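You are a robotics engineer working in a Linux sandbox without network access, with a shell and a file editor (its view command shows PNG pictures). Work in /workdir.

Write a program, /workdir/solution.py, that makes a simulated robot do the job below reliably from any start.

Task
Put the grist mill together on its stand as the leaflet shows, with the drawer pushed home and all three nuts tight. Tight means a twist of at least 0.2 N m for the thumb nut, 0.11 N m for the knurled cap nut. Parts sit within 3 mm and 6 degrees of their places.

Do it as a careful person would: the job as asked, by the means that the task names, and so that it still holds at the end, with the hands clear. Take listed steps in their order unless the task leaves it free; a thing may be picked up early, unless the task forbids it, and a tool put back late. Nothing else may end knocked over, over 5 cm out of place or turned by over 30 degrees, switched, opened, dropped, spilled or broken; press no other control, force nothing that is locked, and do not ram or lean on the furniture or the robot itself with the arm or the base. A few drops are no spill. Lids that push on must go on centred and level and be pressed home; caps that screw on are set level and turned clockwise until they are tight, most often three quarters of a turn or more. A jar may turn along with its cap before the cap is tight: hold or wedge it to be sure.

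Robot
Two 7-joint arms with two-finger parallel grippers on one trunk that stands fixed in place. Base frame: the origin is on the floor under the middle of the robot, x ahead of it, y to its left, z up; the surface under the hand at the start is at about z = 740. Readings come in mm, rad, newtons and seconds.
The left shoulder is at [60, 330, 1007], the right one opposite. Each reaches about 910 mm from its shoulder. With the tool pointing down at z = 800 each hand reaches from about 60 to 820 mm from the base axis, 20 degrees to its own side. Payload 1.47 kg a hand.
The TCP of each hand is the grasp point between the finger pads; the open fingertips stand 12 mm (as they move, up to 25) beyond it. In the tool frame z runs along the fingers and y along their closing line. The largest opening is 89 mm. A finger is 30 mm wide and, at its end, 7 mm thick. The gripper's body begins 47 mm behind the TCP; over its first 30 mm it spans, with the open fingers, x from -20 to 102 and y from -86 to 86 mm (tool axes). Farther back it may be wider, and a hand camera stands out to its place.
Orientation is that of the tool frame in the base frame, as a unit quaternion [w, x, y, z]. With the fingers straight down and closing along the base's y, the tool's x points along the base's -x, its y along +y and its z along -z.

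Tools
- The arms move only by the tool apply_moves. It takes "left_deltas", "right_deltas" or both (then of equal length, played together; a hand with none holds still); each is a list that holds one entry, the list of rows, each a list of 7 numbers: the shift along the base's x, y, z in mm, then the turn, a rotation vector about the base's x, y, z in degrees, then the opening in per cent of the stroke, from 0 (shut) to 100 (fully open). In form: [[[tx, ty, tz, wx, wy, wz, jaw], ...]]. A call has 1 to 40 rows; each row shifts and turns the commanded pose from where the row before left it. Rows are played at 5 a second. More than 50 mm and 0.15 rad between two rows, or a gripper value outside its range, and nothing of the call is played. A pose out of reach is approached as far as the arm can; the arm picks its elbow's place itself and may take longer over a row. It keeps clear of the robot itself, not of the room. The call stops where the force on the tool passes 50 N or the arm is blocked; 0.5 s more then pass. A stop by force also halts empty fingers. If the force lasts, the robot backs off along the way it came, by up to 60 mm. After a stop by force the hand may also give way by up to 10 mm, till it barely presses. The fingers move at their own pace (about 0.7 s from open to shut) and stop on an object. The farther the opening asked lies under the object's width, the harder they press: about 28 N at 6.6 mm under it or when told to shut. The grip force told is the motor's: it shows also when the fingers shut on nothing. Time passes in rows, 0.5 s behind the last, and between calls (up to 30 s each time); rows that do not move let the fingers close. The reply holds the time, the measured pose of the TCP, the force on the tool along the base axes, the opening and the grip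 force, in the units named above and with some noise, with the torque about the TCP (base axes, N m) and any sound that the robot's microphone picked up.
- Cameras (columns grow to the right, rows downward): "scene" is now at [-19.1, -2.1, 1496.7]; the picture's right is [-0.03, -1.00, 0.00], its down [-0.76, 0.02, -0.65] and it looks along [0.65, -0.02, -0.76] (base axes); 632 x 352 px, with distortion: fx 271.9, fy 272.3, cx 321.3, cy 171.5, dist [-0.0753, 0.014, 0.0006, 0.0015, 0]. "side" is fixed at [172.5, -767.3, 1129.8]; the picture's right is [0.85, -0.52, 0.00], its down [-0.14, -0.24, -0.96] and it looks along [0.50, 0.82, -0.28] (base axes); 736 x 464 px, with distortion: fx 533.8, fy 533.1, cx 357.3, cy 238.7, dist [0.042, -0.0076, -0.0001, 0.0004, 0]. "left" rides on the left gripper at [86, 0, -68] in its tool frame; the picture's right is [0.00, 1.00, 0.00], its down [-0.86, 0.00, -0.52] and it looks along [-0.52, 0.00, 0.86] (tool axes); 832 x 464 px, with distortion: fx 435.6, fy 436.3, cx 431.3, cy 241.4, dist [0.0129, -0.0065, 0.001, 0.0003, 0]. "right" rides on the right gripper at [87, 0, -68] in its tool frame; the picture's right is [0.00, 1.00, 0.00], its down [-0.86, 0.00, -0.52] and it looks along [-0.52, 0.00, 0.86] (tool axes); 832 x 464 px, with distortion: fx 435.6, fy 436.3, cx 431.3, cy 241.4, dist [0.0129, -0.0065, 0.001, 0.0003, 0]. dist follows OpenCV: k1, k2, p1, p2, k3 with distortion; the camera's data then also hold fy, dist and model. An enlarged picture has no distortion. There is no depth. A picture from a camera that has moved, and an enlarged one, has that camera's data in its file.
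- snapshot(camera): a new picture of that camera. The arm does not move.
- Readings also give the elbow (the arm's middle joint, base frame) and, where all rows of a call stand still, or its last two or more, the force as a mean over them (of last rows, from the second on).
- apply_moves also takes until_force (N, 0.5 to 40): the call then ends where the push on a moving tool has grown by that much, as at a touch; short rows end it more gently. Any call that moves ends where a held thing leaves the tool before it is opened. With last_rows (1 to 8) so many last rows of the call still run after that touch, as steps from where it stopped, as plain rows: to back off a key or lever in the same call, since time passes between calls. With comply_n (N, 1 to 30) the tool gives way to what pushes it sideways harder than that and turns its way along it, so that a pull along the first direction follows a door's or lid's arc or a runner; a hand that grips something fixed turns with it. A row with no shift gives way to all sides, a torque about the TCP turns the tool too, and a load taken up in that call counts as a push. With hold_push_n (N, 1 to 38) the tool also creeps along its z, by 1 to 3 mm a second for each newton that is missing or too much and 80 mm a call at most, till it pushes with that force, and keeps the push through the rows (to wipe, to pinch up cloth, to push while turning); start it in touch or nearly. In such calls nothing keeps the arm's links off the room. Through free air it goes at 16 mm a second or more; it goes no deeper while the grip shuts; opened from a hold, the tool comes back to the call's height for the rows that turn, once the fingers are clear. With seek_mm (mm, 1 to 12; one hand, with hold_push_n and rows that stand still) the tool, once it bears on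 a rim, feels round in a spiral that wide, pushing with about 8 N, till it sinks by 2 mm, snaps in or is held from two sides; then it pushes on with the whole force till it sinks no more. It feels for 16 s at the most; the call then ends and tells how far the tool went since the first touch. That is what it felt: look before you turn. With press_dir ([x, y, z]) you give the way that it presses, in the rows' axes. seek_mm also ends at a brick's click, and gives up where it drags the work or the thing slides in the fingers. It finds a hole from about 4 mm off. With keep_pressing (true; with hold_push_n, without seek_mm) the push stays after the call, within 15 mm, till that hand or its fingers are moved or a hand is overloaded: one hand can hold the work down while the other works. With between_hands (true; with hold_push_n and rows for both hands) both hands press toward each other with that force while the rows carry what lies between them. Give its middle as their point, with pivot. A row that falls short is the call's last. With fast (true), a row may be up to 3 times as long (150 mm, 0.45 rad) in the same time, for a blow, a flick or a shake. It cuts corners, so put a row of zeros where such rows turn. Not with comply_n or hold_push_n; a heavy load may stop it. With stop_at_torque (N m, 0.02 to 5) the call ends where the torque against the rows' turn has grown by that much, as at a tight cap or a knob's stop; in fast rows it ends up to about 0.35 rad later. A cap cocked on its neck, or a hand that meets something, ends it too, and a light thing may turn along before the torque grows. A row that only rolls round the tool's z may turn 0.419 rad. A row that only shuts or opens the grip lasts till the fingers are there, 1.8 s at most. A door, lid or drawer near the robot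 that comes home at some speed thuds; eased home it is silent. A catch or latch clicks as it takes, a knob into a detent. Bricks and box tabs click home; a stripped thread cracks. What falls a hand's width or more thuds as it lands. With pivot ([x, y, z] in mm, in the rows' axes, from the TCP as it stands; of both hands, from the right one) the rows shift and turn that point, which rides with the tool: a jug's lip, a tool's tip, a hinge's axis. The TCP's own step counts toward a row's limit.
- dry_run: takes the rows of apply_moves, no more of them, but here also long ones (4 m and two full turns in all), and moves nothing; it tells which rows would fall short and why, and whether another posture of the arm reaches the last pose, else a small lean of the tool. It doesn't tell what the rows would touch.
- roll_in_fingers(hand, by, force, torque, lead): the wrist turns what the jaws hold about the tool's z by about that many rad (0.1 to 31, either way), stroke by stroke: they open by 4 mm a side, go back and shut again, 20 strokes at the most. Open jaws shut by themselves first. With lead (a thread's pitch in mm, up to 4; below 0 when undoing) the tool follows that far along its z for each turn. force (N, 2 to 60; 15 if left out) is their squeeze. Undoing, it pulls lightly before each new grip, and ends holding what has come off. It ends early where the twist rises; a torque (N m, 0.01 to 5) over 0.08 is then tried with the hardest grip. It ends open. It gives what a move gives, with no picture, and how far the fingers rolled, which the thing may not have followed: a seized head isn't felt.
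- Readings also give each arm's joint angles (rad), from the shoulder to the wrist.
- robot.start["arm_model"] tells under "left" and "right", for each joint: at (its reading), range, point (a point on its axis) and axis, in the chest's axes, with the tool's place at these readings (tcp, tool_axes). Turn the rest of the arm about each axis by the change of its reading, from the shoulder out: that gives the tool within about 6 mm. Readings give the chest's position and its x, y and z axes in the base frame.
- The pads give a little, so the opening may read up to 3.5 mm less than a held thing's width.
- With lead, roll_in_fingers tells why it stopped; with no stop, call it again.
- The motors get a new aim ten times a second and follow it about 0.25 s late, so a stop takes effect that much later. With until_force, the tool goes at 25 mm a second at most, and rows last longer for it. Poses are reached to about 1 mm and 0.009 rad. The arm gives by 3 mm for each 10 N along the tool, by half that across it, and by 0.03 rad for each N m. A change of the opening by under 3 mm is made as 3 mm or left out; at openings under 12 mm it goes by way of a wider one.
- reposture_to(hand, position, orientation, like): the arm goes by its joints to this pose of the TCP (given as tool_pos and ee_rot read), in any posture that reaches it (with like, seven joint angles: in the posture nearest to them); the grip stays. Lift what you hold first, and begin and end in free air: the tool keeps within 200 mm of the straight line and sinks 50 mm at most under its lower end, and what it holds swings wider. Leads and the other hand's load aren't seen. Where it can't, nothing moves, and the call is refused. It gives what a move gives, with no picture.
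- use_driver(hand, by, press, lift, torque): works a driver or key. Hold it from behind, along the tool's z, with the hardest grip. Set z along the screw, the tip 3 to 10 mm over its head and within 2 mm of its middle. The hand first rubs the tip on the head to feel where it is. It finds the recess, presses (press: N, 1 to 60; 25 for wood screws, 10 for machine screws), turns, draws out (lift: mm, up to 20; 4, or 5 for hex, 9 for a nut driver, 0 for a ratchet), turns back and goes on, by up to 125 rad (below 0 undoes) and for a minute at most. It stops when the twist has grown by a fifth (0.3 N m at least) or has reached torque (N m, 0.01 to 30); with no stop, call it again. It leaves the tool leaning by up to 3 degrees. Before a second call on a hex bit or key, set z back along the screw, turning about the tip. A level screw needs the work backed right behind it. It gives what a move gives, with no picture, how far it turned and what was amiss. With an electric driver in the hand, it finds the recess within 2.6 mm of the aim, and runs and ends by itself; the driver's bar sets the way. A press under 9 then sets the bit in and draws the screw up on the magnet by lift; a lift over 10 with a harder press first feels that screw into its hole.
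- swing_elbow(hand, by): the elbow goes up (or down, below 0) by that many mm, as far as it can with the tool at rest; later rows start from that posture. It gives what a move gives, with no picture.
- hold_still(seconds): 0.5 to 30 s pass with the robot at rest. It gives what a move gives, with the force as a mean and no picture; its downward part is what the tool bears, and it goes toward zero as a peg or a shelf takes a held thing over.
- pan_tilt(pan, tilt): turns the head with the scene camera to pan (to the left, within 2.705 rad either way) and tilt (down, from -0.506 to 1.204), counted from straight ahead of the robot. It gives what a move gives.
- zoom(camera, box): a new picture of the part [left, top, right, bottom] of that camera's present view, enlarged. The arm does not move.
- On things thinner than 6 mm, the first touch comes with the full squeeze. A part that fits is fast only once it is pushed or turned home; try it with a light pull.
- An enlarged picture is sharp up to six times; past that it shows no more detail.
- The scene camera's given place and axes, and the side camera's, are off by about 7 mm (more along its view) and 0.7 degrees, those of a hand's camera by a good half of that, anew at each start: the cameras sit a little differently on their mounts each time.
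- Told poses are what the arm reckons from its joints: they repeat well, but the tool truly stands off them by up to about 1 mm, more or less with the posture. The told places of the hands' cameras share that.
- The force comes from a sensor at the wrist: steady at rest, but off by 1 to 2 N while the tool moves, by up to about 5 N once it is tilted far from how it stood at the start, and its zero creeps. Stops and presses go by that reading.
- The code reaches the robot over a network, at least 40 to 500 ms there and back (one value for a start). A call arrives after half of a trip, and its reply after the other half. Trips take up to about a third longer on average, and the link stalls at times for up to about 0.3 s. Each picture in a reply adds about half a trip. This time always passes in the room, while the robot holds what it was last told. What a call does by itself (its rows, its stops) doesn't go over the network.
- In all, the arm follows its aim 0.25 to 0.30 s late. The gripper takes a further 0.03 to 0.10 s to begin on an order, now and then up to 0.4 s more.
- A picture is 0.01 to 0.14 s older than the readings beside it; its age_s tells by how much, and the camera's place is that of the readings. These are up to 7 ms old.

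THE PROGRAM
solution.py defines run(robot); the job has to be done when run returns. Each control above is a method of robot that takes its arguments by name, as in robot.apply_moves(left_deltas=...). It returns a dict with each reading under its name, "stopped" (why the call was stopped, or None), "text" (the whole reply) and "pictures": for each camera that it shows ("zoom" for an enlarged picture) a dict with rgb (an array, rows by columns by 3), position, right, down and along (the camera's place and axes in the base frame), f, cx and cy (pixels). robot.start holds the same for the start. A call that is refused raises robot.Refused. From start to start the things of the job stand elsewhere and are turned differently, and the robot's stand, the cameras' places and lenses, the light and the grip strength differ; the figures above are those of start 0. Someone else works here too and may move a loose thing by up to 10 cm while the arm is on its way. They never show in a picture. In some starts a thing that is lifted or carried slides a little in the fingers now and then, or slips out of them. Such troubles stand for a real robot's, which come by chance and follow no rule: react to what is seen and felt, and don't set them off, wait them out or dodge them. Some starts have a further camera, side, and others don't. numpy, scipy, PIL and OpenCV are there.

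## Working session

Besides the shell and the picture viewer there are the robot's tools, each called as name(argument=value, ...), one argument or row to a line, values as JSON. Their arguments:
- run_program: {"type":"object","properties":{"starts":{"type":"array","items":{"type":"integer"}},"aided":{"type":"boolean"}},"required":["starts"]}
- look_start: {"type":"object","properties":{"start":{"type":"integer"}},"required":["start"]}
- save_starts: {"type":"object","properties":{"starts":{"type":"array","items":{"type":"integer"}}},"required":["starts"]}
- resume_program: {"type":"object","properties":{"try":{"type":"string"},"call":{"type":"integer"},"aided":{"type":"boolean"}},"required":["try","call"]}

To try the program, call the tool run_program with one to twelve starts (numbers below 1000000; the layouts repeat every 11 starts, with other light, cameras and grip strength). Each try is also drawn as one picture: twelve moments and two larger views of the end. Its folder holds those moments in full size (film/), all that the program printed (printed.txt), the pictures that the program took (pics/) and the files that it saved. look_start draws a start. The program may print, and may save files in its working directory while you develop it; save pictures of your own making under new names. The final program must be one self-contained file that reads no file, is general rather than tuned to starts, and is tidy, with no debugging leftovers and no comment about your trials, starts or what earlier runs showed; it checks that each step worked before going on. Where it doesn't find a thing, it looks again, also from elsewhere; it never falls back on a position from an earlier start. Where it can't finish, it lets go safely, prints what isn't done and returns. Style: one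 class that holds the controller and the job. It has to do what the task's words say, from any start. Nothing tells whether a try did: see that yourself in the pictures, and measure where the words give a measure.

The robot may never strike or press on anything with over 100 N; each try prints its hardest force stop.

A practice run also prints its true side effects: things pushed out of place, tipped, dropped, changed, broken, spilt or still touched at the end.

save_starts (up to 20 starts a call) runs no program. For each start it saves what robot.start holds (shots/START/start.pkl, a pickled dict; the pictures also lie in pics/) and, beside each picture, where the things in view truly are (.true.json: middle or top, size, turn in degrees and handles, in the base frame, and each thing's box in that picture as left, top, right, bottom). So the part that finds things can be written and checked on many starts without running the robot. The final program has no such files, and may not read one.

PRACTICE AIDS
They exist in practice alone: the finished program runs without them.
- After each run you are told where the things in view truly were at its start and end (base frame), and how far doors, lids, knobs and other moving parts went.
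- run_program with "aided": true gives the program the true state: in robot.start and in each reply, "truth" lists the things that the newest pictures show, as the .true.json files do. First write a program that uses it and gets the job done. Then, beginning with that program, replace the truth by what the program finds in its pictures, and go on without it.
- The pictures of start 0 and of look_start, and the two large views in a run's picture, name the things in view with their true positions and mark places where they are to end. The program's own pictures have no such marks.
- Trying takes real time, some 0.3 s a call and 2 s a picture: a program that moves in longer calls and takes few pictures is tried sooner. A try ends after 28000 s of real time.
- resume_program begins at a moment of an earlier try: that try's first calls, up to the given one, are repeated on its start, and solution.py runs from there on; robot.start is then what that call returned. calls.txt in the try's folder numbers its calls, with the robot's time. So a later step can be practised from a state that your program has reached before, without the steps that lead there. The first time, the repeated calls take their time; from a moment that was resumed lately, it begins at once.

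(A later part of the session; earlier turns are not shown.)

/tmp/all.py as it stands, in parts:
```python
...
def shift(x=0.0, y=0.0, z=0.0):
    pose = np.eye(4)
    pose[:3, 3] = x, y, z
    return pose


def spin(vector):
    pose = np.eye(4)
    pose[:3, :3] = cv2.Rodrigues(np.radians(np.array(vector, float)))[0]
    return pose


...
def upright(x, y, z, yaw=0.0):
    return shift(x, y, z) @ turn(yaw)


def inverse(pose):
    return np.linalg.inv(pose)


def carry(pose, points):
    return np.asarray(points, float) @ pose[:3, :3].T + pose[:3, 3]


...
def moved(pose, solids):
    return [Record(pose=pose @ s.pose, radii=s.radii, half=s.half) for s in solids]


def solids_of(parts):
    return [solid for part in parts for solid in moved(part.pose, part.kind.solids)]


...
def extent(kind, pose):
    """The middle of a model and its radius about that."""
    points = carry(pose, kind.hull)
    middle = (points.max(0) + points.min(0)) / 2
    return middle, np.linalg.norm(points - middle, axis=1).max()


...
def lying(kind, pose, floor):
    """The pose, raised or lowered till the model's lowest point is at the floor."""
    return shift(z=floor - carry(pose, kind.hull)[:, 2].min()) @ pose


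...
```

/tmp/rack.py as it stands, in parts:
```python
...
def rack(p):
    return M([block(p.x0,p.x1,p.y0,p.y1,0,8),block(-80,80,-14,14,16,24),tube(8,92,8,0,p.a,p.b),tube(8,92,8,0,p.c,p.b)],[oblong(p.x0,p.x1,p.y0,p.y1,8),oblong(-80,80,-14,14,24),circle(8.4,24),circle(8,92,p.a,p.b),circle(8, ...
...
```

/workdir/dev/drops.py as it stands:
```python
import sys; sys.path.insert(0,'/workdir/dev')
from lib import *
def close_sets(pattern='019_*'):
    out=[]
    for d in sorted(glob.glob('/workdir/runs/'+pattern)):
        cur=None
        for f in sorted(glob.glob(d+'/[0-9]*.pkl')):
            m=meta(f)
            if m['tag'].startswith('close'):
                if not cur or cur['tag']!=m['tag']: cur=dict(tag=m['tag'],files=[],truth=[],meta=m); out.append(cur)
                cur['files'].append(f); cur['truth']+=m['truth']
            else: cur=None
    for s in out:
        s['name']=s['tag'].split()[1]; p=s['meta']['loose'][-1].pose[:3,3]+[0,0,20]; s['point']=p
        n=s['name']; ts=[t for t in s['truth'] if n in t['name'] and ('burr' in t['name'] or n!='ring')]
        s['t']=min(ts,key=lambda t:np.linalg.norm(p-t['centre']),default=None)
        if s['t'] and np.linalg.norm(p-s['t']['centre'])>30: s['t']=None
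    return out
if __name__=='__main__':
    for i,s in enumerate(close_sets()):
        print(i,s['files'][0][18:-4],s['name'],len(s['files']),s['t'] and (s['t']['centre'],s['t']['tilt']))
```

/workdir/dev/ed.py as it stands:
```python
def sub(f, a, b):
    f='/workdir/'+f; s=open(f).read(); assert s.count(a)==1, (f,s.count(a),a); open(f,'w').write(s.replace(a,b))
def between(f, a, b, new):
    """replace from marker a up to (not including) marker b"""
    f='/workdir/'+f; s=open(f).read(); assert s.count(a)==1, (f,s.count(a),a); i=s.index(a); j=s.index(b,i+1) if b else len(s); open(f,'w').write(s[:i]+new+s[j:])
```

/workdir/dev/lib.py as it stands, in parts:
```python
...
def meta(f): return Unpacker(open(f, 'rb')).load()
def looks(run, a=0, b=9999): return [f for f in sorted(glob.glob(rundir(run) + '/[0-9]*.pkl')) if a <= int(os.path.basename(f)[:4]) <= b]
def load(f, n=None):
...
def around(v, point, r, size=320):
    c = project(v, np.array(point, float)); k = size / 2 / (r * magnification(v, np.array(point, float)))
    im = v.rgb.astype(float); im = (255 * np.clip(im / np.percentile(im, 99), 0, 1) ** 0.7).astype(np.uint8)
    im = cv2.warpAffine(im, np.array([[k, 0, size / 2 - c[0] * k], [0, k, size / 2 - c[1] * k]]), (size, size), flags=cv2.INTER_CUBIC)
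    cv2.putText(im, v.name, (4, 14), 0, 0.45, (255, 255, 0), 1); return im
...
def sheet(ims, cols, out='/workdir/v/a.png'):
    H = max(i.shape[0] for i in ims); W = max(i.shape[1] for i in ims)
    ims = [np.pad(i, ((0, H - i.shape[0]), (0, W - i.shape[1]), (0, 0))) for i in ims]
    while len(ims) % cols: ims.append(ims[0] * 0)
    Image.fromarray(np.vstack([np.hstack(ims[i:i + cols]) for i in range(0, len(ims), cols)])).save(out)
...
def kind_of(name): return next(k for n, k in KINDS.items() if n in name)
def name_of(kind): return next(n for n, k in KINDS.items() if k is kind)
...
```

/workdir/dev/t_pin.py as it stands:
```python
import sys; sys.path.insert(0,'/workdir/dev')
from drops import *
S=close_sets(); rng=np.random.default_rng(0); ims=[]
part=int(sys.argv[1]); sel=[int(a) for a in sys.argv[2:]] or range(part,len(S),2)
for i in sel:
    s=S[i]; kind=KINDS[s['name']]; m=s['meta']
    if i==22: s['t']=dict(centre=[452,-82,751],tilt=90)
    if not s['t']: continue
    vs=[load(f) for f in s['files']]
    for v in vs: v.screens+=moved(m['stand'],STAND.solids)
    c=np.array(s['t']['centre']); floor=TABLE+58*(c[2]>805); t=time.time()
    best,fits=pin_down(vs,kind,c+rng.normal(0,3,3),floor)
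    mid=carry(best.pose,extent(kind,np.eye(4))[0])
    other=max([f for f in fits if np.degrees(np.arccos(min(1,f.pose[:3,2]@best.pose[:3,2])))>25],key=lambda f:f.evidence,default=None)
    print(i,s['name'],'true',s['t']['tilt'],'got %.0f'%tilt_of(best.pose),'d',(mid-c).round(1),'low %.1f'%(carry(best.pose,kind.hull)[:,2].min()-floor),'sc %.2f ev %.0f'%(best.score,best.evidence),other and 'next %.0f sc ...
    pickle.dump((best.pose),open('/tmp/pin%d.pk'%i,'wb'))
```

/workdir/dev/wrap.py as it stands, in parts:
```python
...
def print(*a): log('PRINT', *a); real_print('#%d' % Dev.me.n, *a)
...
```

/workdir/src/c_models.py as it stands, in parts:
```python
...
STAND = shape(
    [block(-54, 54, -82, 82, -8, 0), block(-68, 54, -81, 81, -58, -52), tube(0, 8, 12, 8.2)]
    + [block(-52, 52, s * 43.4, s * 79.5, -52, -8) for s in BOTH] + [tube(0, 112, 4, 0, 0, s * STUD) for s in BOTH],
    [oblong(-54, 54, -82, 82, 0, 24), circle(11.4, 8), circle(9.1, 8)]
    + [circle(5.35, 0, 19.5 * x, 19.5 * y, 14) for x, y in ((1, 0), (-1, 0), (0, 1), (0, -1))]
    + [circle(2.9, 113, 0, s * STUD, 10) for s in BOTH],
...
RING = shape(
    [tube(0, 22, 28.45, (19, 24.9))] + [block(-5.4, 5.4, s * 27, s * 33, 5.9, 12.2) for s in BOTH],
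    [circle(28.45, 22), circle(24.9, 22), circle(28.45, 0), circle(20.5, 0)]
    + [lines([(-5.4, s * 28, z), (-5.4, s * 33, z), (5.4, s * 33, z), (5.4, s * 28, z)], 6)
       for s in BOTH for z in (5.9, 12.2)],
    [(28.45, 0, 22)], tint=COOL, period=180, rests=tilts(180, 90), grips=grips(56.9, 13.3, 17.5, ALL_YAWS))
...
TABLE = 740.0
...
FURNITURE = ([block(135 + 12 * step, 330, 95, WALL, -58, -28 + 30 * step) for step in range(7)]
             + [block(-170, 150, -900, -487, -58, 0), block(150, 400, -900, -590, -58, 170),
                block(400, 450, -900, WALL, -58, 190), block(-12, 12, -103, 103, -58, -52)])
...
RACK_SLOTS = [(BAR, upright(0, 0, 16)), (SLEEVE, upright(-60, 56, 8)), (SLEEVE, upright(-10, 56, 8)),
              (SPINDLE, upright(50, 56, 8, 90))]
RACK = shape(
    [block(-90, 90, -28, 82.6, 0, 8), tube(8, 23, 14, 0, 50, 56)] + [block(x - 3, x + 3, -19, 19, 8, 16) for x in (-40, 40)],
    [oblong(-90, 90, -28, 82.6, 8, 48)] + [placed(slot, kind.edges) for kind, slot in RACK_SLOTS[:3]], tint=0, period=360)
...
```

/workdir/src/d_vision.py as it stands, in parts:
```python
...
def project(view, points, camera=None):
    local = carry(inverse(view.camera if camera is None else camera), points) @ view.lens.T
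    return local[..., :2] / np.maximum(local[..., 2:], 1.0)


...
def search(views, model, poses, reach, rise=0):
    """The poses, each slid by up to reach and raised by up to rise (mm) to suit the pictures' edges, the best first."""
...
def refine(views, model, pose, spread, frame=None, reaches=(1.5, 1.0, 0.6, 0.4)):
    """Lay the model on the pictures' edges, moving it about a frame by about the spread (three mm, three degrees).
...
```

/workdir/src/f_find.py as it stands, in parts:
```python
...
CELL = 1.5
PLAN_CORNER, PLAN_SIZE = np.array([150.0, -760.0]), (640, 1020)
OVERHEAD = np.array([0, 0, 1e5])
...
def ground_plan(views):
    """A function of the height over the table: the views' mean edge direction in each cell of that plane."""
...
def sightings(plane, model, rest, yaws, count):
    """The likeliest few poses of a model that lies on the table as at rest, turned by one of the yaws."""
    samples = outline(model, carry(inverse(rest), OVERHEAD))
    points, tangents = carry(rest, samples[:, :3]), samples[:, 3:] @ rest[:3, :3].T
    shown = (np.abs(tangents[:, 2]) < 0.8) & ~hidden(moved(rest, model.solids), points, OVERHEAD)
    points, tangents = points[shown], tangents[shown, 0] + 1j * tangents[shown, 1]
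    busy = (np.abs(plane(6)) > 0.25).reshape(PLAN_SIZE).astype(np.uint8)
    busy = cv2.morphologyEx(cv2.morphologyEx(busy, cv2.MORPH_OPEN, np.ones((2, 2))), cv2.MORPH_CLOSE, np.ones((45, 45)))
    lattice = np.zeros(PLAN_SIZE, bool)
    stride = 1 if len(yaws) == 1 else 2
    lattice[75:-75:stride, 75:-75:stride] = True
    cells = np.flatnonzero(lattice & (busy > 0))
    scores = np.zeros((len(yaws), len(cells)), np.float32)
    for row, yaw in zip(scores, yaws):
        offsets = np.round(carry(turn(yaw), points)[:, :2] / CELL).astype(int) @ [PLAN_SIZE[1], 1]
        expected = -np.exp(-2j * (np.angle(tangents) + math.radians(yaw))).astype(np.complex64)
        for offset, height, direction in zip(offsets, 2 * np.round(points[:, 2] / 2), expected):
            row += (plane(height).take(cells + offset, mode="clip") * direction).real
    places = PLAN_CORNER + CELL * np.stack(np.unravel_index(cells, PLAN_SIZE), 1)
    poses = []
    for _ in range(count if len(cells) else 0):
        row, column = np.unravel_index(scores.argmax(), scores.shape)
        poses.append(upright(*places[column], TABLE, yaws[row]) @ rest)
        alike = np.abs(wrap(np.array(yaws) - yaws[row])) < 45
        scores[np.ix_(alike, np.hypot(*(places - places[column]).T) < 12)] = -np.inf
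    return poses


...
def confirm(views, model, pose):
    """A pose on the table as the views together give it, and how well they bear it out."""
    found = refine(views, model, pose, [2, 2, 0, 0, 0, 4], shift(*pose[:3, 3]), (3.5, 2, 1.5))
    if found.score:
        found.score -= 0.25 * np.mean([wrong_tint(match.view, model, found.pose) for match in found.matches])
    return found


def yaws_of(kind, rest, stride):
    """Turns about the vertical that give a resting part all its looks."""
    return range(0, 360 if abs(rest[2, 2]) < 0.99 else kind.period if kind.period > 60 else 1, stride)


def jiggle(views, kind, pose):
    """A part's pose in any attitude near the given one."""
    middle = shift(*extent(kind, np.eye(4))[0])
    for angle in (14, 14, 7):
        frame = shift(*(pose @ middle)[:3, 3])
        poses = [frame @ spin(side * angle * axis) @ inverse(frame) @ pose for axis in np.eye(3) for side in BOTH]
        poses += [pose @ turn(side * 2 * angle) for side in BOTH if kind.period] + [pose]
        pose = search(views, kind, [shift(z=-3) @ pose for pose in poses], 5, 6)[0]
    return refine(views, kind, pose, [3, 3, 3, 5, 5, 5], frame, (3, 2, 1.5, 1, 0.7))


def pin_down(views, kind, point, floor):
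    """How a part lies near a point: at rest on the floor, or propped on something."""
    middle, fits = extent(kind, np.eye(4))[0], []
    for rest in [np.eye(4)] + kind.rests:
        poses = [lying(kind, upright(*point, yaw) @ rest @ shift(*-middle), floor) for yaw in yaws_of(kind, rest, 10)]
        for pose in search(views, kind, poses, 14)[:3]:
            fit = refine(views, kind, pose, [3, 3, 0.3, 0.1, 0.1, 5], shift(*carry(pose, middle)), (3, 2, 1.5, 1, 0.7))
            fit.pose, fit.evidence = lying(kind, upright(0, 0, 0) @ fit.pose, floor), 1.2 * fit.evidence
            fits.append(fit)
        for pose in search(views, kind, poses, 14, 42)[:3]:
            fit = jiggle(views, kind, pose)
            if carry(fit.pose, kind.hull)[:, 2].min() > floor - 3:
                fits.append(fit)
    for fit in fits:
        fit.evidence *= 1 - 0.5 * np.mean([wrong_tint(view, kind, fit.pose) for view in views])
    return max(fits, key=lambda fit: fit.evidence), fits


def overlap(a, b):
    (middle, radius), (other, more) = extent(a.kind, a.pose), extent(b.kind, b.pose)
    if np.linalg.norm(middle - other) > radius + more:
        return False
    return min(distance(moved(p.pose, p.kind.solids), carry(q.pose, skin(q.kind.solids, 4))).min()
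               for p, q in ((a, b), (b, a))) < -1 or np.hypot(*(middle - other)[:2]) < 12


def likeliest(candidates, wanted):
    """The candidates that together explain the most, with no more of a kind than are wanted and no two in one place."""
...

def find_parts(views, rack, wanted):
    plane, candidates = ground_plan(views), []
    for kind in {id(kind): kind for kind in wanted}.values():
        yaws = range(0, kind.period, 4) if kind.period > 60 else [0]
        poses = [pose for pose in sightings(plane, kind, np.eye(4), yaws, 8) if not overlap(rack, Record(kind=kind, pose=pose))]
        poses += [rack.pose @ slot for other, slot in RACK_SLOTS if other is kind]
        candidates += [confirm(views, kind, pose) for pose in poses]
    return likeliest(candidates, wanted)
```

View /workdir/v/a.png

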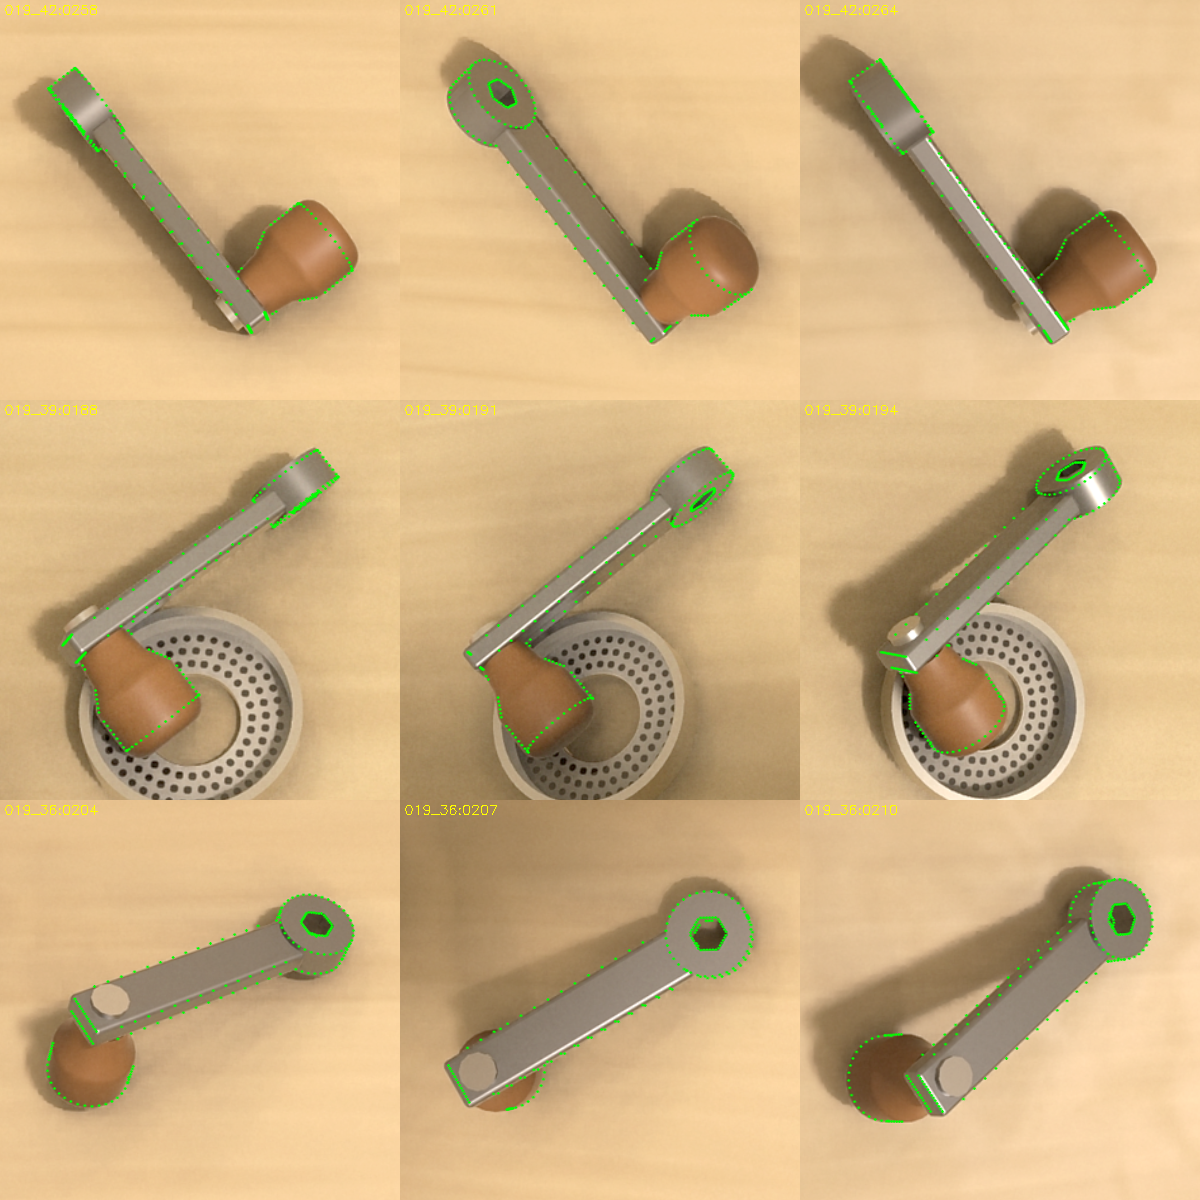

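```bash
cd /workdir; python3 - <<'EOF'
import sys; sys.path.insert(0,'dev')
from ed import *
f='src/f_find.py'
between(f,'def yaws_of(','def jiggle(','''def attitudes(kind, floor):
    """For each way in which a part can rest on the floor, that pose about its middle and the yaws that give it all its looks."""
    middle, radius = extent(kind, np.eye(4))
    stride = min(15, round(240 / radius))
    return [(lying(kind, rest @ shift(*-middle), floor),
             range(0, 360 if abs(rest[2, 2]) < 0.99 else kind.period if kind.period > 60 else 1, stride))
            for rest in [np.eye(4)] + kind.rests]


''')
sub(f,'''    for rest in [np.eye(4)] + kind.rests:
        poses = [lying(kind, upright(*point, yaw) @ rest @ shift(*-middle), floor) for yaw in yaws_of(kind, rest, 10)]
''','''    for rest, yaws in attitudes(kind, floor):
        poses = [upright(*point[:2], 0, yaw) @ rest for yaw in yaws]
''')
sub(f,'lying(kind, upright(0, 0, 0) @ fit.pose, floor)','lying(kind, fit.pose, floor)')
EOF
export OMP_NUM_THREADS=1 OPENBLAS_NUM_THREADS=1; (python3 dev/t_pin.py 0 > /tmp/p0 2>&1 & python3 dev/t_pin.py 1 > /tmp/p1 2>&1; wait); sort -n /tmp/p0 /tmp/p1
```

```text
0 drawer true 0 got 0 d [ 0.4 -0.3 -0.1] low 0.0 sc 0.70 ev 434 next 180 sc 0.60 ev 284 31s
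1 worm true 0 got 0 d [ 0.5 -1.4  0. ] low 0.0 sc 0.84 ev 118 next 96 sc 0.45 ev 24 3s
2 bar true 0 got 0 d [ 1.3 -0.4 -0. ] low 0.0 sc 0.81 ev 410 None 3s
3 housing true 90 got 90 d [ 0.6  0.  -0.5] low 0.0 sc 0.75 ev 358 next 160 sc 0.27 ev -38 21s
4 sleeve true 90 got 90 d [ 0.1  0.2 -0.1] low 0.0 sc 0.77 ev 114 next 90 sc 0.77 ev 114 2s
5 bush true 90 got 90 d [ 0.4 -0.  -0.1] low 0.0 sc 0.75 ev 76 next 85 sc 0.56 ev 34 5s
6 worm true 90 got 90 d [ 0.5  0.2 -0.6] low 0.0 sc 0.70 ev 74 next 90 sc 0.70 ev 57 3s
7 ring true 0 got 0 d [-0.1  0.4  0. ] low 0.0 sc 0.80 ev 285 next 180 sc 0.48 ev 117 7s
8 crank true 159 got 160 d [ 0.7 -0.7 -0.4] low -2.0 sc 0.77 ev 168 next 15 sc 0.55 ev 81 18s
9 bush true 180 got 180 d [0.6 0.6 0. ] low 0.0 sc 0.84 ev 134 next 0 sc 0.67 ev 73 5s
10 spindle true 0 got 0 d [-0.1  0.2  0. ] low 0.0 sc 0.72 ev 163 next 92 sc 0.22 ev -36 6s
11 sieve true 15 got 15 d [ 0.3 -0.8  1. ] low 0.9 sc 0.75 ev 233 next 180 sc 0.47 ev 60 3s
12 ring true 90 got 90 d [-0.2 -0.2  0.4] low 0.0 sc 0.76 ev 201 next 91 sc 0.42 ev 75 8s
13 nut true 0 got 0 d [-0.6 -0.4  0.5] low 0.0 sc 0.73 ev 69 next 180 sc 0.44 ev 31 3s
14 drawer true 172 got 171 d [-0.1 -0.1 -0.5] low -1.4 sc 0.74 ev 239 next 6 sc 0.49 ev 98 32s
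15 cone true 9 got 9 d [-0.1 -0.2 -0.4] low -0.3 sc 0.76 ev 107 next 170 sc 0.51 ev 10 4s
16 bush true 67 got 67 d [ 0.2 -0.1  0.2] low 0.0 sc 0.87 ev 102 next 148 sc 0.44 ev 29 5s
17 ring true 0 got 0 d [0.2 0.1 0. ] low 0.0 sc 0.80 ev 278 next 180 sc 0.49 ev 133 8s
19 bush true 180 got 180 d [0.5 0.3 0. ] low 0.0 sc 0.88 ev 141 next 0 sc 0.66 ev 68 5s
20 nut true 180 got 180 d [-0.2  0.5  0.5] low 0.0 sc 0.74 ev 119 next 0 sc 0.68 ev 77 3s
21 worm true 90 got 90 d [ 0.1 -0.1 -0.6] low 0.0 sc 0.65 ev 69 next 90 sc 0.64 ev 62 3s
22 cap true 90 got 90 d [-1.9 -0.3 -0.5] low 0.0 sc 0.78 ev 76 next 84 sc 0.65 ev 49 4s
23 drawer true 178 got 178 d [ 0.3 -0.4 -0.8] low 0.0 sc 0.82 ev 325 next 2 sc 0.54 ev 222 32s
24 crank true 105 got 85 d [-1.8 -2.9  5.1] low 1.8 sc 0.50 ev 91 next 152 sc 0.37 ev 30 18s
25 bush true 105 got 104 d [ 0.3 -0.3  0.7] low 2.3 sc 0.83 ev 79 next 67 sc 0.47 ev 37 5s
26 drawer true 0 got 0 d [-0.8 -0.8 -0.1] low 0.0 sc 0.68 ev 400 next 180 sc 0.57 ev 259 32s
27 sieve true 0 got 0 d [ 0.3 -0.1  0.6] low 36.3 sc 0.79 ev 265 next 81 sc 0.53 ev 73 3s
28 spindle true 92 got 92 d [ 0.3  0.2 -1.3] low -1.3 sc 0.72 ev 214 next 90 sc 0.37 ev 57 7s
29 worm true 90 got 90 d [ 0.5  0.2 -0.6] low 0.0 sc 0.67 ev 69 next 90 sc 0.67 ev 66 2s
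30 sleeve true 90 got 90 d [-0.1 -0.4 -1.1] low -1.2 sc 0.90 ev 135 next 90 sc 0.91 ev 130 2s
31 nut true 180 got 178 d [ 0.2 -0.2 -0.6] low 6.3 sc 0.75 ev 104 next 0 sc 0.64 ev 73 3s
32 hopper true 0 got 0 d [-0.1  0.7  0.5] low 0.0 sc 0.90 ev 597 next 180 sc 0.42 ev 122 10s
33 bar true 0 got 0 d [-0.9  0.   0. ] low 0.0 sc 0.86 ev 422 None 3s
34 crank true 79 got 81 d [ 0.2 -0.2  1. ] low 0.8 sc 0.67 ev 142 next 0 sc 0.30 ev 42 18s
35 ring true 0 got 0 d [-0.5  0.3  0. ] low 0.0 sc 0.85 ev 308 next 180 sc 0.46 ev 121 8s
36 cone true 0 got 0 d [ 0.  -0.3  0. ] low 0.0 sc 0.73 ev 118 next 180 sc 0.52 ev 3 4s
37 ring true 180 got 180 d [-0.5 -0.7  0. ] low 0.0 sc 0.72 ev 238 next 0 sc 0.40 ev 56 8s
38 cone true 0 got 0 d [-0.2  0.3  0. ] low 0.0 sc 0.72 ev 116 next 180 sc 0.57 ev 17 4s
39 bush true 67 got 67 d [-1.   0.1  0.3] low 0.0 sc 0.85 ev 108 next 90 sc 0.37 ev 8 5s
40 ring true 19 got 19 d [ 0.  -0.3  0.8] low 5.2 sc 0.83 ev 237 next 169 sc 0.41 ev 40 8s
41 housing true 11 got 11 d [-0.6  0.1  0.7] low 0.9 sc 0.78 ev 452 next 167 sc 0.40 ev 121 23s
42 sleeve true 0 got 0 d [-0.5 -0.4 -0.2] low 0.0 sc 0.91 ev 116 next 90 sc 0.15 ev -27 2s
```

```bash
cd /workdir; python3 - <<'EOF'
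import sys; sys.path.insert(0,'dev')
from ed import *
f='src/f_find.py'
between(f,'def jiggle(','def pin_down(','''def jiggle(views, kind, pose):
    """A part's pose in any attitude near the given one."""
    middle = shift(*extent(kind, np.eye(4))[0])
    for angle in (24, 12, 12, 6):
        spins = [spin(angle * axis) for axis in np.vstack([np.zeros(3), np.eye(3), -np.eye(3)])]
        pose = search(views, kind, [shift(z=-4) @ pose @ middle @ one @ inverse(middle) for one in spins], 5, 8)[0]
    return refine(views, kind, pose, [3, 3, 3, 5, 5, 5], pose @ middle, (3, 2, 1.5, 1, 0.7))


''')
sub(f,'np.array([150.0, -760.0]), (640, 1020)','np.array([50.0, -760.0]), (710, 1020)')
sub(f,'busy = (np.abs(plane(6)) > 0.25)','busy = (np.abs(plane(2 * round(points[:, 2].min() / 2) + 4)) > 0.25)')
between(f,'def find_parts(',None,'''def find_parts(views, rack, wanted):
    """Those of the wanted kinds that stand upright on the table or in the rack."""
    plane, candidates = ground_plan(views), []
    for kind in {id(kind): kind for kind in wanted}.values():
        yaws = range(0, kind.period, 4) if kind.period > 60 else [0]
        poses = [pose for pose in sightings(plane, kind, np.eye(4), yaws, 8) if not overlap(rack, Record(kind=kind, pose=pose))]
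        poses += [rack.pose @ slot for other, slot in RACK_SLOTS if other is kind]
        candidates += [confirm(views, kind, pose) for pose in poses]
    return likeliest(candidates, wanted)


def suspects(views, kind, floor):
    """Where a part may be lying on a floor of that height, however it has fallen."""
    plane = ground_plan(views)
    poses = [pose for rest, yaws in attitudes(kind, floor - TABLE) for pose in sightings(plane, kind, rest, yaws, 4)]
    return [confirm(views, kind, pose) for pose in poses]
''')
EOF
cat > dev/t_sus.py <<'EOF'
import sys; sys.path.insert(0,'/workdir/dev')
from drops import *
for d in sorted(glob.glob('/workdir/runs/019_*'))[int(sys.argv[1])::2]:
    fs=[f for f in sorted(glob.glob(d+'/[0-9]*.pkl')) if meta(f)['tag']=='last']
    if len(fs)<6: print(d,'few',len(fs)); continue
    vs=[load(f) for f in fs]; m=meta(fs[-1]); truth={}
    for f in fs:
        for t in meta(f)['truth']: truth[(t['name'],tuple(np.round(np.array(t['centre'])/6)))]=t
    known=[p for p in m['loose'] if hasattr(p,'score')]
    for v in vs: v.base=v.screens+moved(m['stand'],FURNITURE)+solids_of([m['rack']]); v.screens=v.base+moved(m['stand'],STAND.solids)
    cs=[confirm(vs,p.kind,p.pose) for p in known]
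    known=[p for p,c in zip(known,cs) if c.score>.4 and np.linalg.norm((c.pose-p.pose)[:3,3])<3]
    print(d[14:],'known',' '.join('%s %.2f/%.1f'%(name_of(c.kind),c.score,np.linalg.norm((c.pose-p.pose)[:3,3])) for p,c in zip([p for p in m['loose'] if hasattr(p,'score')],cs)))
    lost=[t for t in truth.values() if 'stand' not in t['name'] and not any(np.linalg.norm(extent(p.kind,p.pose)[0]-t['centre'])<6 for p in known)]
    for t in lost:
        try: kind=RING if t['name']=='ring burr' else kind_of(t['name'])
        except StopIteration: continue
        if kind is RACK: continue
        c=np.array(t['centre']); t0=time.time(); found=[]
        for floor in (TABLE,TABLE+58):
            for v in vs: v.screens=v.base+solids_of(known)+(moved(m['stand'],STAND.solids) if floor==TABLE else [])
            ss=suspects(vs,kind,floor)
            if floor>TABLE: ss=[s for s in ss if (np.abs(carry(inverse(m['stand']),extent(kind,s.pose)[0])[:2])<[54,82]).all()]
            found+=ss
        found.sort(key=lambda s:-s.score); places=[]
        for s in found:
            p=extent(kind,s.pose)[0]
            if all(np.linalg.norm(p-q)>15 for q,_ in places): places.append((p,s))
        def what(p):
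            o=min(truth.values(),key=lambda o:np.hypot(*(p-o['centre'])[:2])); return o['name'].split()[-1] if np.hypot(*(p-o['centre'])[:2])<max(o['size'])/2+5 else '(%.0f,%.0f)'%tuple(p[:2])
        r=next((k for k,(p,s) in enumerate(places) if np.hypot(*(p-c)[:2])<14),None)
        print('   ',name_of(kind),t['centre'],t['tilt'],'rank',r,r is not None and '%.2f ev %.0f'%(places[r][1].score,places[r][1].evidence),'| others',' '.join('%s %.2f/%.0f'%(what(p),s.score,s.evidence) for k,(p,s) in enumerate(places[:max(3,(r or 0))]) if k!=r),'%.0fs'%(time.time()-t0),flush=True)
EOF
export OMP_NUM_THREADS=1 OPENBLAS_NUM_THREADS=1; (timeout 560 python3 dev/t_sus.py 0 > /tmp/p0 2>&1 & timeout 560 python3 dev/t_sus.py 1 > /tmp/p1 2>&1; wait); cat /tmp/p0 /tmp/p1
```

```text
019_start35 known sieve 0.08/0.8 bush 0.69/0.3 hopper 0.66/0.1 sleeve 0.75/0.6 nut -0.10/1.8 nut 0.60/0.6 crank 0.58/0.1 cap -0.20/1.7
    drawer [468.0, 163.0, 760.0] 0 rank 0 0.62 ev 283 | others drawer 0.29/85 (594,-31) 0.22/31 28s
    sieve [744.0, 169.0, 745.0] 0 rank 0 0.70 ev 166 | others burr 0.33/9 burr 0.26/-27 7s
    bush [473.0, -147.0, 751.0] 90 rank 0 0.40 ev 14 | others bar 0.33/3 worm 0.31/61 10s
    spindle [372.0, -262.0, 748.0] 92 rank 0 0.45 ev 66 | others (207,165) 0.28/-15 (207,184) 0.25/-16 10s
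    cone [498.0, -313.0, 751.0] 0 rank 0 0.67 ev 88 | others worm 0.56/60 ring 0.46/42 9s
    worm [887.0, -414.0, 752.0] 0 rank 0 0.71 ev 77 | others burr 0.46/21 sleeve 0.36/5 8s
    housing [622.0, 106.0, 774.0] 90 rank 0 0.31 ev 33 | others housing 0.26/6 housing 0.19/-24 14s
    ring [472.0, -67.0, 751.0] 0 rank 0 0.50 ev 110 | others ring 0.39/45 drawer 0.22/-22 9s
    sleeve [523.0, -180.0, 748.0] 90 rank 0 0.67 ev 67 | others burr 0.22/-10 (653,-96) 0.20/-17 4s
    bar [580.0, -352.0, 744.0] 0 rank 0 0.58 ev 204 | others bar 0.20/117 (670,-28) 0.15/-28 3s
    nut [634.0, -433.0, 746.0] 0 rank 0 0.63 ev 54 | others bar 0.24/-14 (585,-285) 0.23/-8 7s
019_start37 known bush 0.68/0.2 worm 0.54/0.0 hopper 0.62/0.1 sleeve 0.85/0.2 sleeve 0.80/0.2 bar 0.63/0.3 nut 0.71/0.2
    drawer [468.0, -90.0, 768.0] 172 rank None False | others (594,-96) 0.25/22 (594,-118) 0.21/15 (594,-133) 0.19/11 27s
    sieve [432.0, 47.0, 751.0] 13 rank 0 0.50 ev 91 | others nut 0.35/-18 (629,-80) 0.21/-38 7s
    bush [492.0, -374.0, 748.0] 180 rank 0 0.45 ev 46 | others (525,-192) 0.35/6 nut 0.29/-2 10s
    spindle [436.0, -69.0, 748.0] 92 rank None False | others (197,156) 0.39/12 (198,195) 0.36/10 (207,213) 0.34/-7 9s
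    cone [264.0, -257.0, 756.0] 117 rank 3 0.31 ev 5 | others ring 0.41/29 crank 0.34/-1 bush 0.31/-32 9s
    housing [469.0, 121.0, 758.0] 0 rank 0 0.57 ev 290 | others housing 0.21/-35 (670,-77) 0.11/-115 13s
    ring [564.0, 155.0, 768.0] 90 rank None False | others ring 0.45/79 (210,-241) 0.28/-23 (210,-281) 0.23/-33 9s
    crank [339.0, 70.0, 752.0] 79 rank 0 0.49 ev 55 | others (441,84) 0.33/7 crank 0.30/6 15s
    nut [386.0, -182.0, 746.0] 0 rank 0 0.65 ev 52 | others (526,-191) 0.37/18 housing 0.34/4 7s
/workdir/runs/019_start39 few 0
/workdir/runs/019_start41 few 0
019_start43 known drawer 0.66/0.5 sieve 0.19/0.8 bush 0.76/0.2 bush 0.71/0.3 spindle 0.69/0.1 worm 0.65/0.6 housing 0.76/0.2 hopper 0.66/0.4 sleeve 0.78/0.0 sleeve 0.84/0.1 bar 0.68/0.2 nut 0.58/0.0 nut 0.66/0.2 cap 0.79/0.2
    drawer [483.0, 345.0, 760.0] 0 rank None False | others (593,-131) 0.20/6 (647,-126) 0.15/-41 (593,-84) 0.15/10 28s
    sieve [700.0, 98.0, 745.0] 0 rank 0 0.67 ev 192 | others burr 0.30/3 burr 0.26/-12 9s
    cone [651.0, 128.0, 751.0] 0 rank 0 0.63 ev 88 | others ring 0.42/35 burr 0.30/23 11s
    ring [513.0, 161.0, 751.0] 180 rank 0 0.62 ev 152 | others ring 0.34/22 (204,-376) 0.24/-17 10s
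    crank [385.0, -213.0, 748.0] 159 rank 0 0.54 ev 58 | others crank 0.43/6 (622,-47) 0.33/-7 17s
019_start36 known drawer 0.11/0.9 sieve 0.66/0.1 housing 0.65/0.2 hopper 0.68/0.1 sleeve 0.70/0.1 sleeve 0.79/0.2 bar 0.72/0.1 nut 0.69/0.1
    drawer [636.0, 324.0, 760.0] 0 rank 0 0.62 ev 209 | others drawer 0.48/191 (717,46) 0.17/-1 27s
    bush [624.0, -260.0, 748.0] 180 rank 0 0.51 ev 35 | others nut 0.48/42 nut 0.38/25 10s
    spindle [647.0, -26.0, 866.0] 0 rank 0 0.67 ev 144 | others (707,359) 0.32/4 bush 0.27/-2 10s
    cone [576.0, 277.0, 756.0] 117 rank 0 0.63 ev 66 | others worm 0.35/4 bush 0.29/-16 10s
    worm [713.0, 27.0, 812.0] 90 rank None False | others nut 0.34/13 nut 0.32/27 drawer 0.31/3 7s
    ring [467.0, 197.0, 751.0] 0 rank 0 0.73 ev 219 | others drawer 0.22/15 (204,247) 0.19/-43 9s
    crank [434.0, 88.0, 748.0] 159 rank 0 0.58 ev 86 | others (647,-286) 0.36/7 spindle 0.35/12 15s
    nut [505.0, -319.0, 746.0] 180 rank 0 0.62 ev 71 | others bush 0.42/19 nut 0.36/42 7s
    cap [396.0, -378.0, 747.0] 0 rank 0 0.73 ev 50 | others nut 0.51/29 bush 0.46/22 9s
019_start38 known sieve 0.55/1.2 spindle 0.66/0.2 housing 0.65/0.2 hopper 0.66/0.2 sleeve 0.82/0.1 sleeve 0.82/0.2 bar 0.68/0.1 nut 0.60/0.0
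    drawer [533.0, 321.0, 760.0] 0 rank 0 0.60 ev 219 | others drawer 0.41/193 (716,66) 0.21/21 28s
    bush [593.0, -102.0, 748.0] 180 rank 1 0.60 ev 63 | others bush 0.64/56 nut 0.46/36 11s
    bush [516.0, 193.0, 751.0] 90 rank 0 0.64 ev 56 | others bush 0.60/63 nut 0.46/36 11s
    cone [595.0, 44.0, 754.0] 9 rank 0 0.41 ev 24 | others bush 0.37/20 nut 0.32/-9 10s
    worm [699.0, -15.0, 812.0] 90 rank 3 0.31 ev 5 | others burr 0.40/7 bush 0.34/9 crank 0.33/24 8s
    ring [510.0, 185.0, 751.0] 0 rank 0 0.72 ev 159 | others (705,-50) 0.22/-41 worm 0.22/-43 9s
    crank [372.0, 293.0, 752.0] 79 rank 0 0.56 ev 93 | others (513,235) 0.32/-7 (606,-68) 0.32/-15 16s
    nut [464.0, -185.0, 746.0] 180 rank 0 0.69 ev 91 | others bush 0.33/7 (529,-54) 0.27/7 7s
019_start40 known bush 0.67/0.2 bush 0.44/2.1 cone 0.66/0.1 housing 0.62/0.1 ring 0.72/0.1 hopper 0.66/0.1 nut 0.72/0.1 crank 0.60/1.4 cap -0.02/2.1
    drawer [383.0, -8.0, 760.0] 0 rank 0 0.57 ev 240 | others (594,-22) 0.23/26 bar 0.22/7 27s
    sieve [682.0, 210.0, 781.0] 0 rank None False | others drawer 0.32/42 nut 0.32/-16 (432,36) 0.29/-12 7s
    bush [449.0, 13.0, 748.0] 0 rank None False | others nut 0.44/28 (438,-219) 0.27/8 bar 0.27/-8 11s
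    spindle [496.0, -304.0, 748.0] 92 rank None False | others sleeve 0.28/-21 spindle 0.28/20 (207,240) 0.27/-10 10s
    worm [493.0, -434.0, 754.0] 90 rank None False | others sleeve 0.36/-5 sleeve 0.34/5 drawer 0.32/2 8s
    sleeve [513.0, -217.0, 748.0] 90 rank 1 0.61 ev 60 | others sleeve 0.70/79 nut 0.26/-9 4s
    sleeve [432.0, -328.0, 748.0] 90 rank 0 0.70 ev 79 | others sleeve 0.61/60 nut 0.26/-9 4s
    bar [394.0, -274.0, 744.0] 0 rank 0 0.71 ev 230 | others (629,-30) 0.16/-69 (588,-28) 0.16/-3 3s
    nut [410.0, -260.0, 754.0] 180 rank 0 0.48 ev 31 | others bush 0.39/20 (382,-339) 0.29/-8 7s
019_start42 known bush 0.61/0.2 cone 0.65/3.6 worm 0.34/1.4 sleeve 0.82/0.2 sleeve 0.75/0.5 nut 0.72/0.2 nut 0.58/5.1
    drawer [308.0, 210.0, 760.0] 0 rank 0 0.59 ev 224 | others bar 0.21/-30 drawer 0.19/23 25s
    sieve [474.0, 217.0, 745.0] 0 rank 0 0.68 ev 208 | others burr 0.42/39 hopper 0.31/21 6s
    bush [530.0, 224.0, 751.0] 90 rank 0 0.63 ev 41 | others (410,-390) 0.40/28 nut 0.26/-5 9s
    spindle [591.0, -113.0, 748.0] 92 rank None False | others (206,252) 0.32/-4 (207,357) 0.31/-4 (206,276) 0.27/-12 8s
    cone [486.0, -331.0, 751.0] 0 rank 0 0.64 ev 88 | others worm 0.40/8 (410,-388) 0.34/-18 7s
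    worm [491.0, 101.0, 752.0] 0 rank 0 0.57 ev 40 | others burr 0.41/9 drawer 0.37/8 6s
    housing [156.0, -80.0, 758.0] 0 rank None False | others bar 0.23/-77 bar 0.19/-104 (670,74) 0.12/-108 12s
    ring [627.0, 321.0, 751.0] 0 rank 0 0.72 ev 159 | others ring 0.38/54 drawer 0.25/16 7s
    hopper [436.0, 132.0, 763.0] 0 rank 0 0.63 ev 232 | others drawer 0.28/-13 drawer 0.23/-38 11s
    bar [723.0, 4.0, 744.0] 0 rank 0 0.73 ev 280 | others bar 0.35/173 bar 0.13/-57 3s
    crank [577.0, 381.0, 752.0] 79 rank 0 0.48 ev 57 | others (621,37) 0.32/-6 (621,106) 0.32/-8 15s
    nut [628.0, -43.0, 746.0] 0 rank 0 0.66 ev 39 | others (410,-388) 0.45/41 drawer 0.37/11 6s
019_start44 known drawer 0.59/0.3 sieve 0.71/0.1 bush 0.46/0.5 worm 0.16/0.6 hopper 0.52/2.6 nut 0.62/0.3 nut 0.72/0.1 crank 0.61/0.3 cap 0.70/0.3
    drawer [565.0, 263.0, 760.0] 0 rank None False | others (593,-69) 0.20/19 (593,-33) 0.16/11 (593,-18) 0.15/13 25s
    bush [588.0, -276.0, 750.0] 67 rank 0 0.62 ev 51 | others bush 0.39/30 (518,-37) 0.34/7 10s
    spindle [492.0, -209.0, 748.0] 92 rank 0 0.58 ev 80 | others spindle 0.30/5 worm 0.25/-19 9s
    cone [533.0, -122.0, 751.0] 0 rank 0 0.63 ev 75 | others worm 0.40/9 (634,-38) 0.25/-10 9s
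    worm [497.0, -88.0, 752.0] 0 rank 0 0.56 ev 48 | others sleeve 0.41/10 burr 0.40/6 7s
    housing [450.0, -61.0, 764.0] 11 rank 0 0.31 ev 31 | others housing 0.19/-24 housing 0.17/-46 13s
    sleeve [630.0, -175.0, 782.0] 0 rank 0 0.79 ev 41 | others sleeve 0.55/46 bush 0.27/-9 4s
    sleeve [526.0, -380.0, 748.0] 90 rank 1 0.55 ev 46 | others sleeve 0.79/41 bush 0.27/-9 4s
    bar [447.0, -33.0, 744.0] 0 rank 0 0.41 ev 113 | others housing 0.30/0 (584,-27) 0.14/-8 3s
```

```bash
cd /workdir; export OMP_NUM_THREADS=1 OPENBLAS_NUM_THREADS=1; cat src/f_find.py | sed -n 1,75p; cat > /tmp/miss.py <<'EOF'
import sys; sys.path.insert(0,'/workdir/dev')
from drops import *
ims=[]
for run,c,r in (('019_37',[468,-90,768],110),('019_40',[496,-304,748],90),('019_40',[493,-434,754],40),('019_42',[591,-113,748],90),('019_36',[713,27,812],40),('019_37',[564,155,768],50)):
    fs=[f for f in looks(run) if meta(f)['tag']=='last']; vs=[load(f) for f in fs]; c=np.array(c,float)
    vs=[v for v in vs if (project(v,c)>20).all() and (project(v,c)<[812,444]).all()]
    vs.sort(key=lambda v:np.linalg.norm(v.camera[:2,3]-c[:2])); print(run,len(vs))
    ims+=[around(v,c,r,220) for v in (vs*3)[:3]]
sheet(ims,6)
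EOF
python3 /tmp/miss.py
```

```text
# ---------------------------------------------------------------- finding things in pictures from above

CELL = 1.5
PLAN_CORNER, PLAN_SIZE = np.array([50.0, -760.0]), (710, 1020)
OVERHEAD = np.array([0, 0, 1e5])


def uncovered(view):
    """The pixels that none of the view's screens cover."""
    mask = np.zeros(view.image.shape[:2], np.float32)
    mask[6:-6, 6:-6] = 1
    for solid in view.screens:
        corners = np.clip(project(view, skin([solid], 25)), -1e4, 1e4).round().astype(np.int32)
        cv2.fillConvexPoly(mask, cv2.convexHull(corners), 0)
    return cv2.erode(mask, np.ones((5, 5)))


def ground_plan(views):
    """A function of the height over the table: the views' mean edge direction in each cell of that plane."""
    layers = [np.dstack([slopes(view, 0.7), np.ones(view.image.shape[:2], np.float32)]) * uncovered(view)[..., None]
              for view in views]

    @functools.lru_cache(maxsize=None)
    def plane(height):
        cells = np.array([[0, CELL, PLAN_CORNER[0]], [CELL, 0, PLAN_CORNER[1]], [0, 0, TABLE + height], [0, 0, 1]])
        total, count = np.zeros(PLAN_SIZE, np.complex64), np.full(PLAN_SIZE, 0.3, np.float32)
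        for view, layer in zip(views, layers):
            warped = cv2.warpPerspective(layer, view.lens @ inverse(view.camera)[:3] @ cells, PLAN_SIZE[::-1],
                                         flags=cv2.INTER_LINEAR | cv2.WARP_INVERSE_MAP)
            total += (warped[..., 0] - 1j * warped[..., 1]) * np.complex64(complex(*view.camera[:2, 0]) ** 2)
            count += warped[..., 2]
        return (total / count).ravel()

    return plane


def sightings(plane, model, rest, yaws, count):
    """The likeliest few poses of a model that lies on the table as at rest, turned by one of the yaws."""
    samples = outline(model, carry(inverse(rest), OVERHEAD))
    points, tangents = carry(rest, samples[:, :3]), samples[:, 3:] @ rest[:3, :3].T
    shown = (np.abs(tangents[:, 2]) < 0.8) & ~hidden(moved(rest, model.solids), points, OVERHEAD)
    points, tangents = points[shown], tangents[shown, 0] + 1j * tangents[shown, 1]
    busy = (np.abs(plane(2 * round(points[:, 2].min() / 2) + 4)) > 0.25).reshape(PLAN_SIZE).astype(np.uint8)
    busy = cv2.morphologyEx(cv2.morphologyEx(busy, cv2.MORPH_OPEN, np.ones((2, 2))), cv2.MORPH_CLOSE, np.ones((45, 45)))
    lattice = np.zeros(PLAN_SIZE, bool)
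    stride = 1 if len(yaws) == 1 else 2
    lattice[75:-75:stride, 75:-75:stride] = True
    cells = np.flatnonzero(lattice & (busy > 0))
    scores = np.zeros((len(yaws), len(cells)), np.float32)
    for row, yaw in zip(scores, yaws):
        offsets = np.round(carry(turn(yaw), points)[:, :2] / CELL).astype(int) @ [PLAN_SIZE[1], 1]
        expected = -np.exp(-2j * (np.angle(tangents) + math.radians(yaw))).astype(np.complex64)
        for offset, height, direction in zip(offsets, 2 * np.round(points[:, 2] / 2), expected):
            row += (plane(height).take(cells + offset, mode="clip") * direction).real
    places = PLAN_CORNER + CELL * np.stack(np.unravel_index(cells, PLAN_SIZE), 1)
    poses = []
    for _ in range(count if len(cells) else 0):
        row, column = np.unravel_index(scores.argmax(), scores.shape)
        poses.append(upright(*places[column], TABLE, yaws[row]) @ rest)
        alike = np.abs(wrap(np.array(yaws) - yaws[row])) < 45
        scores[np.ix_(alike, np.hypot(*(places - places[column]).T) < 12)] = -np.inf
    return poses


def wrong_tint(view, model, pose):
    """From 0 to 1, how far a thing's colour is from the model's, which is warmer or cooler than the table."""
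    under, table = sample(view.image, project(view, carry(pose, skin(model.solids, 4)))), view.image[::8, ::8]
    warmth = np.median(under[:, 0] - under[:, 2]) - np.median(table[..., 0] - table[..., 2])
    return np.clip((0.1 - warmth) * model.tint / 0.15, 0, 1)


def confirm(views, model, pose):
    """A pose on the table as the views together give it, and how well they bear it out."""
019_37 6
019_40 3
019_40 3
019_42 7
019_36 6
019_37 5
```

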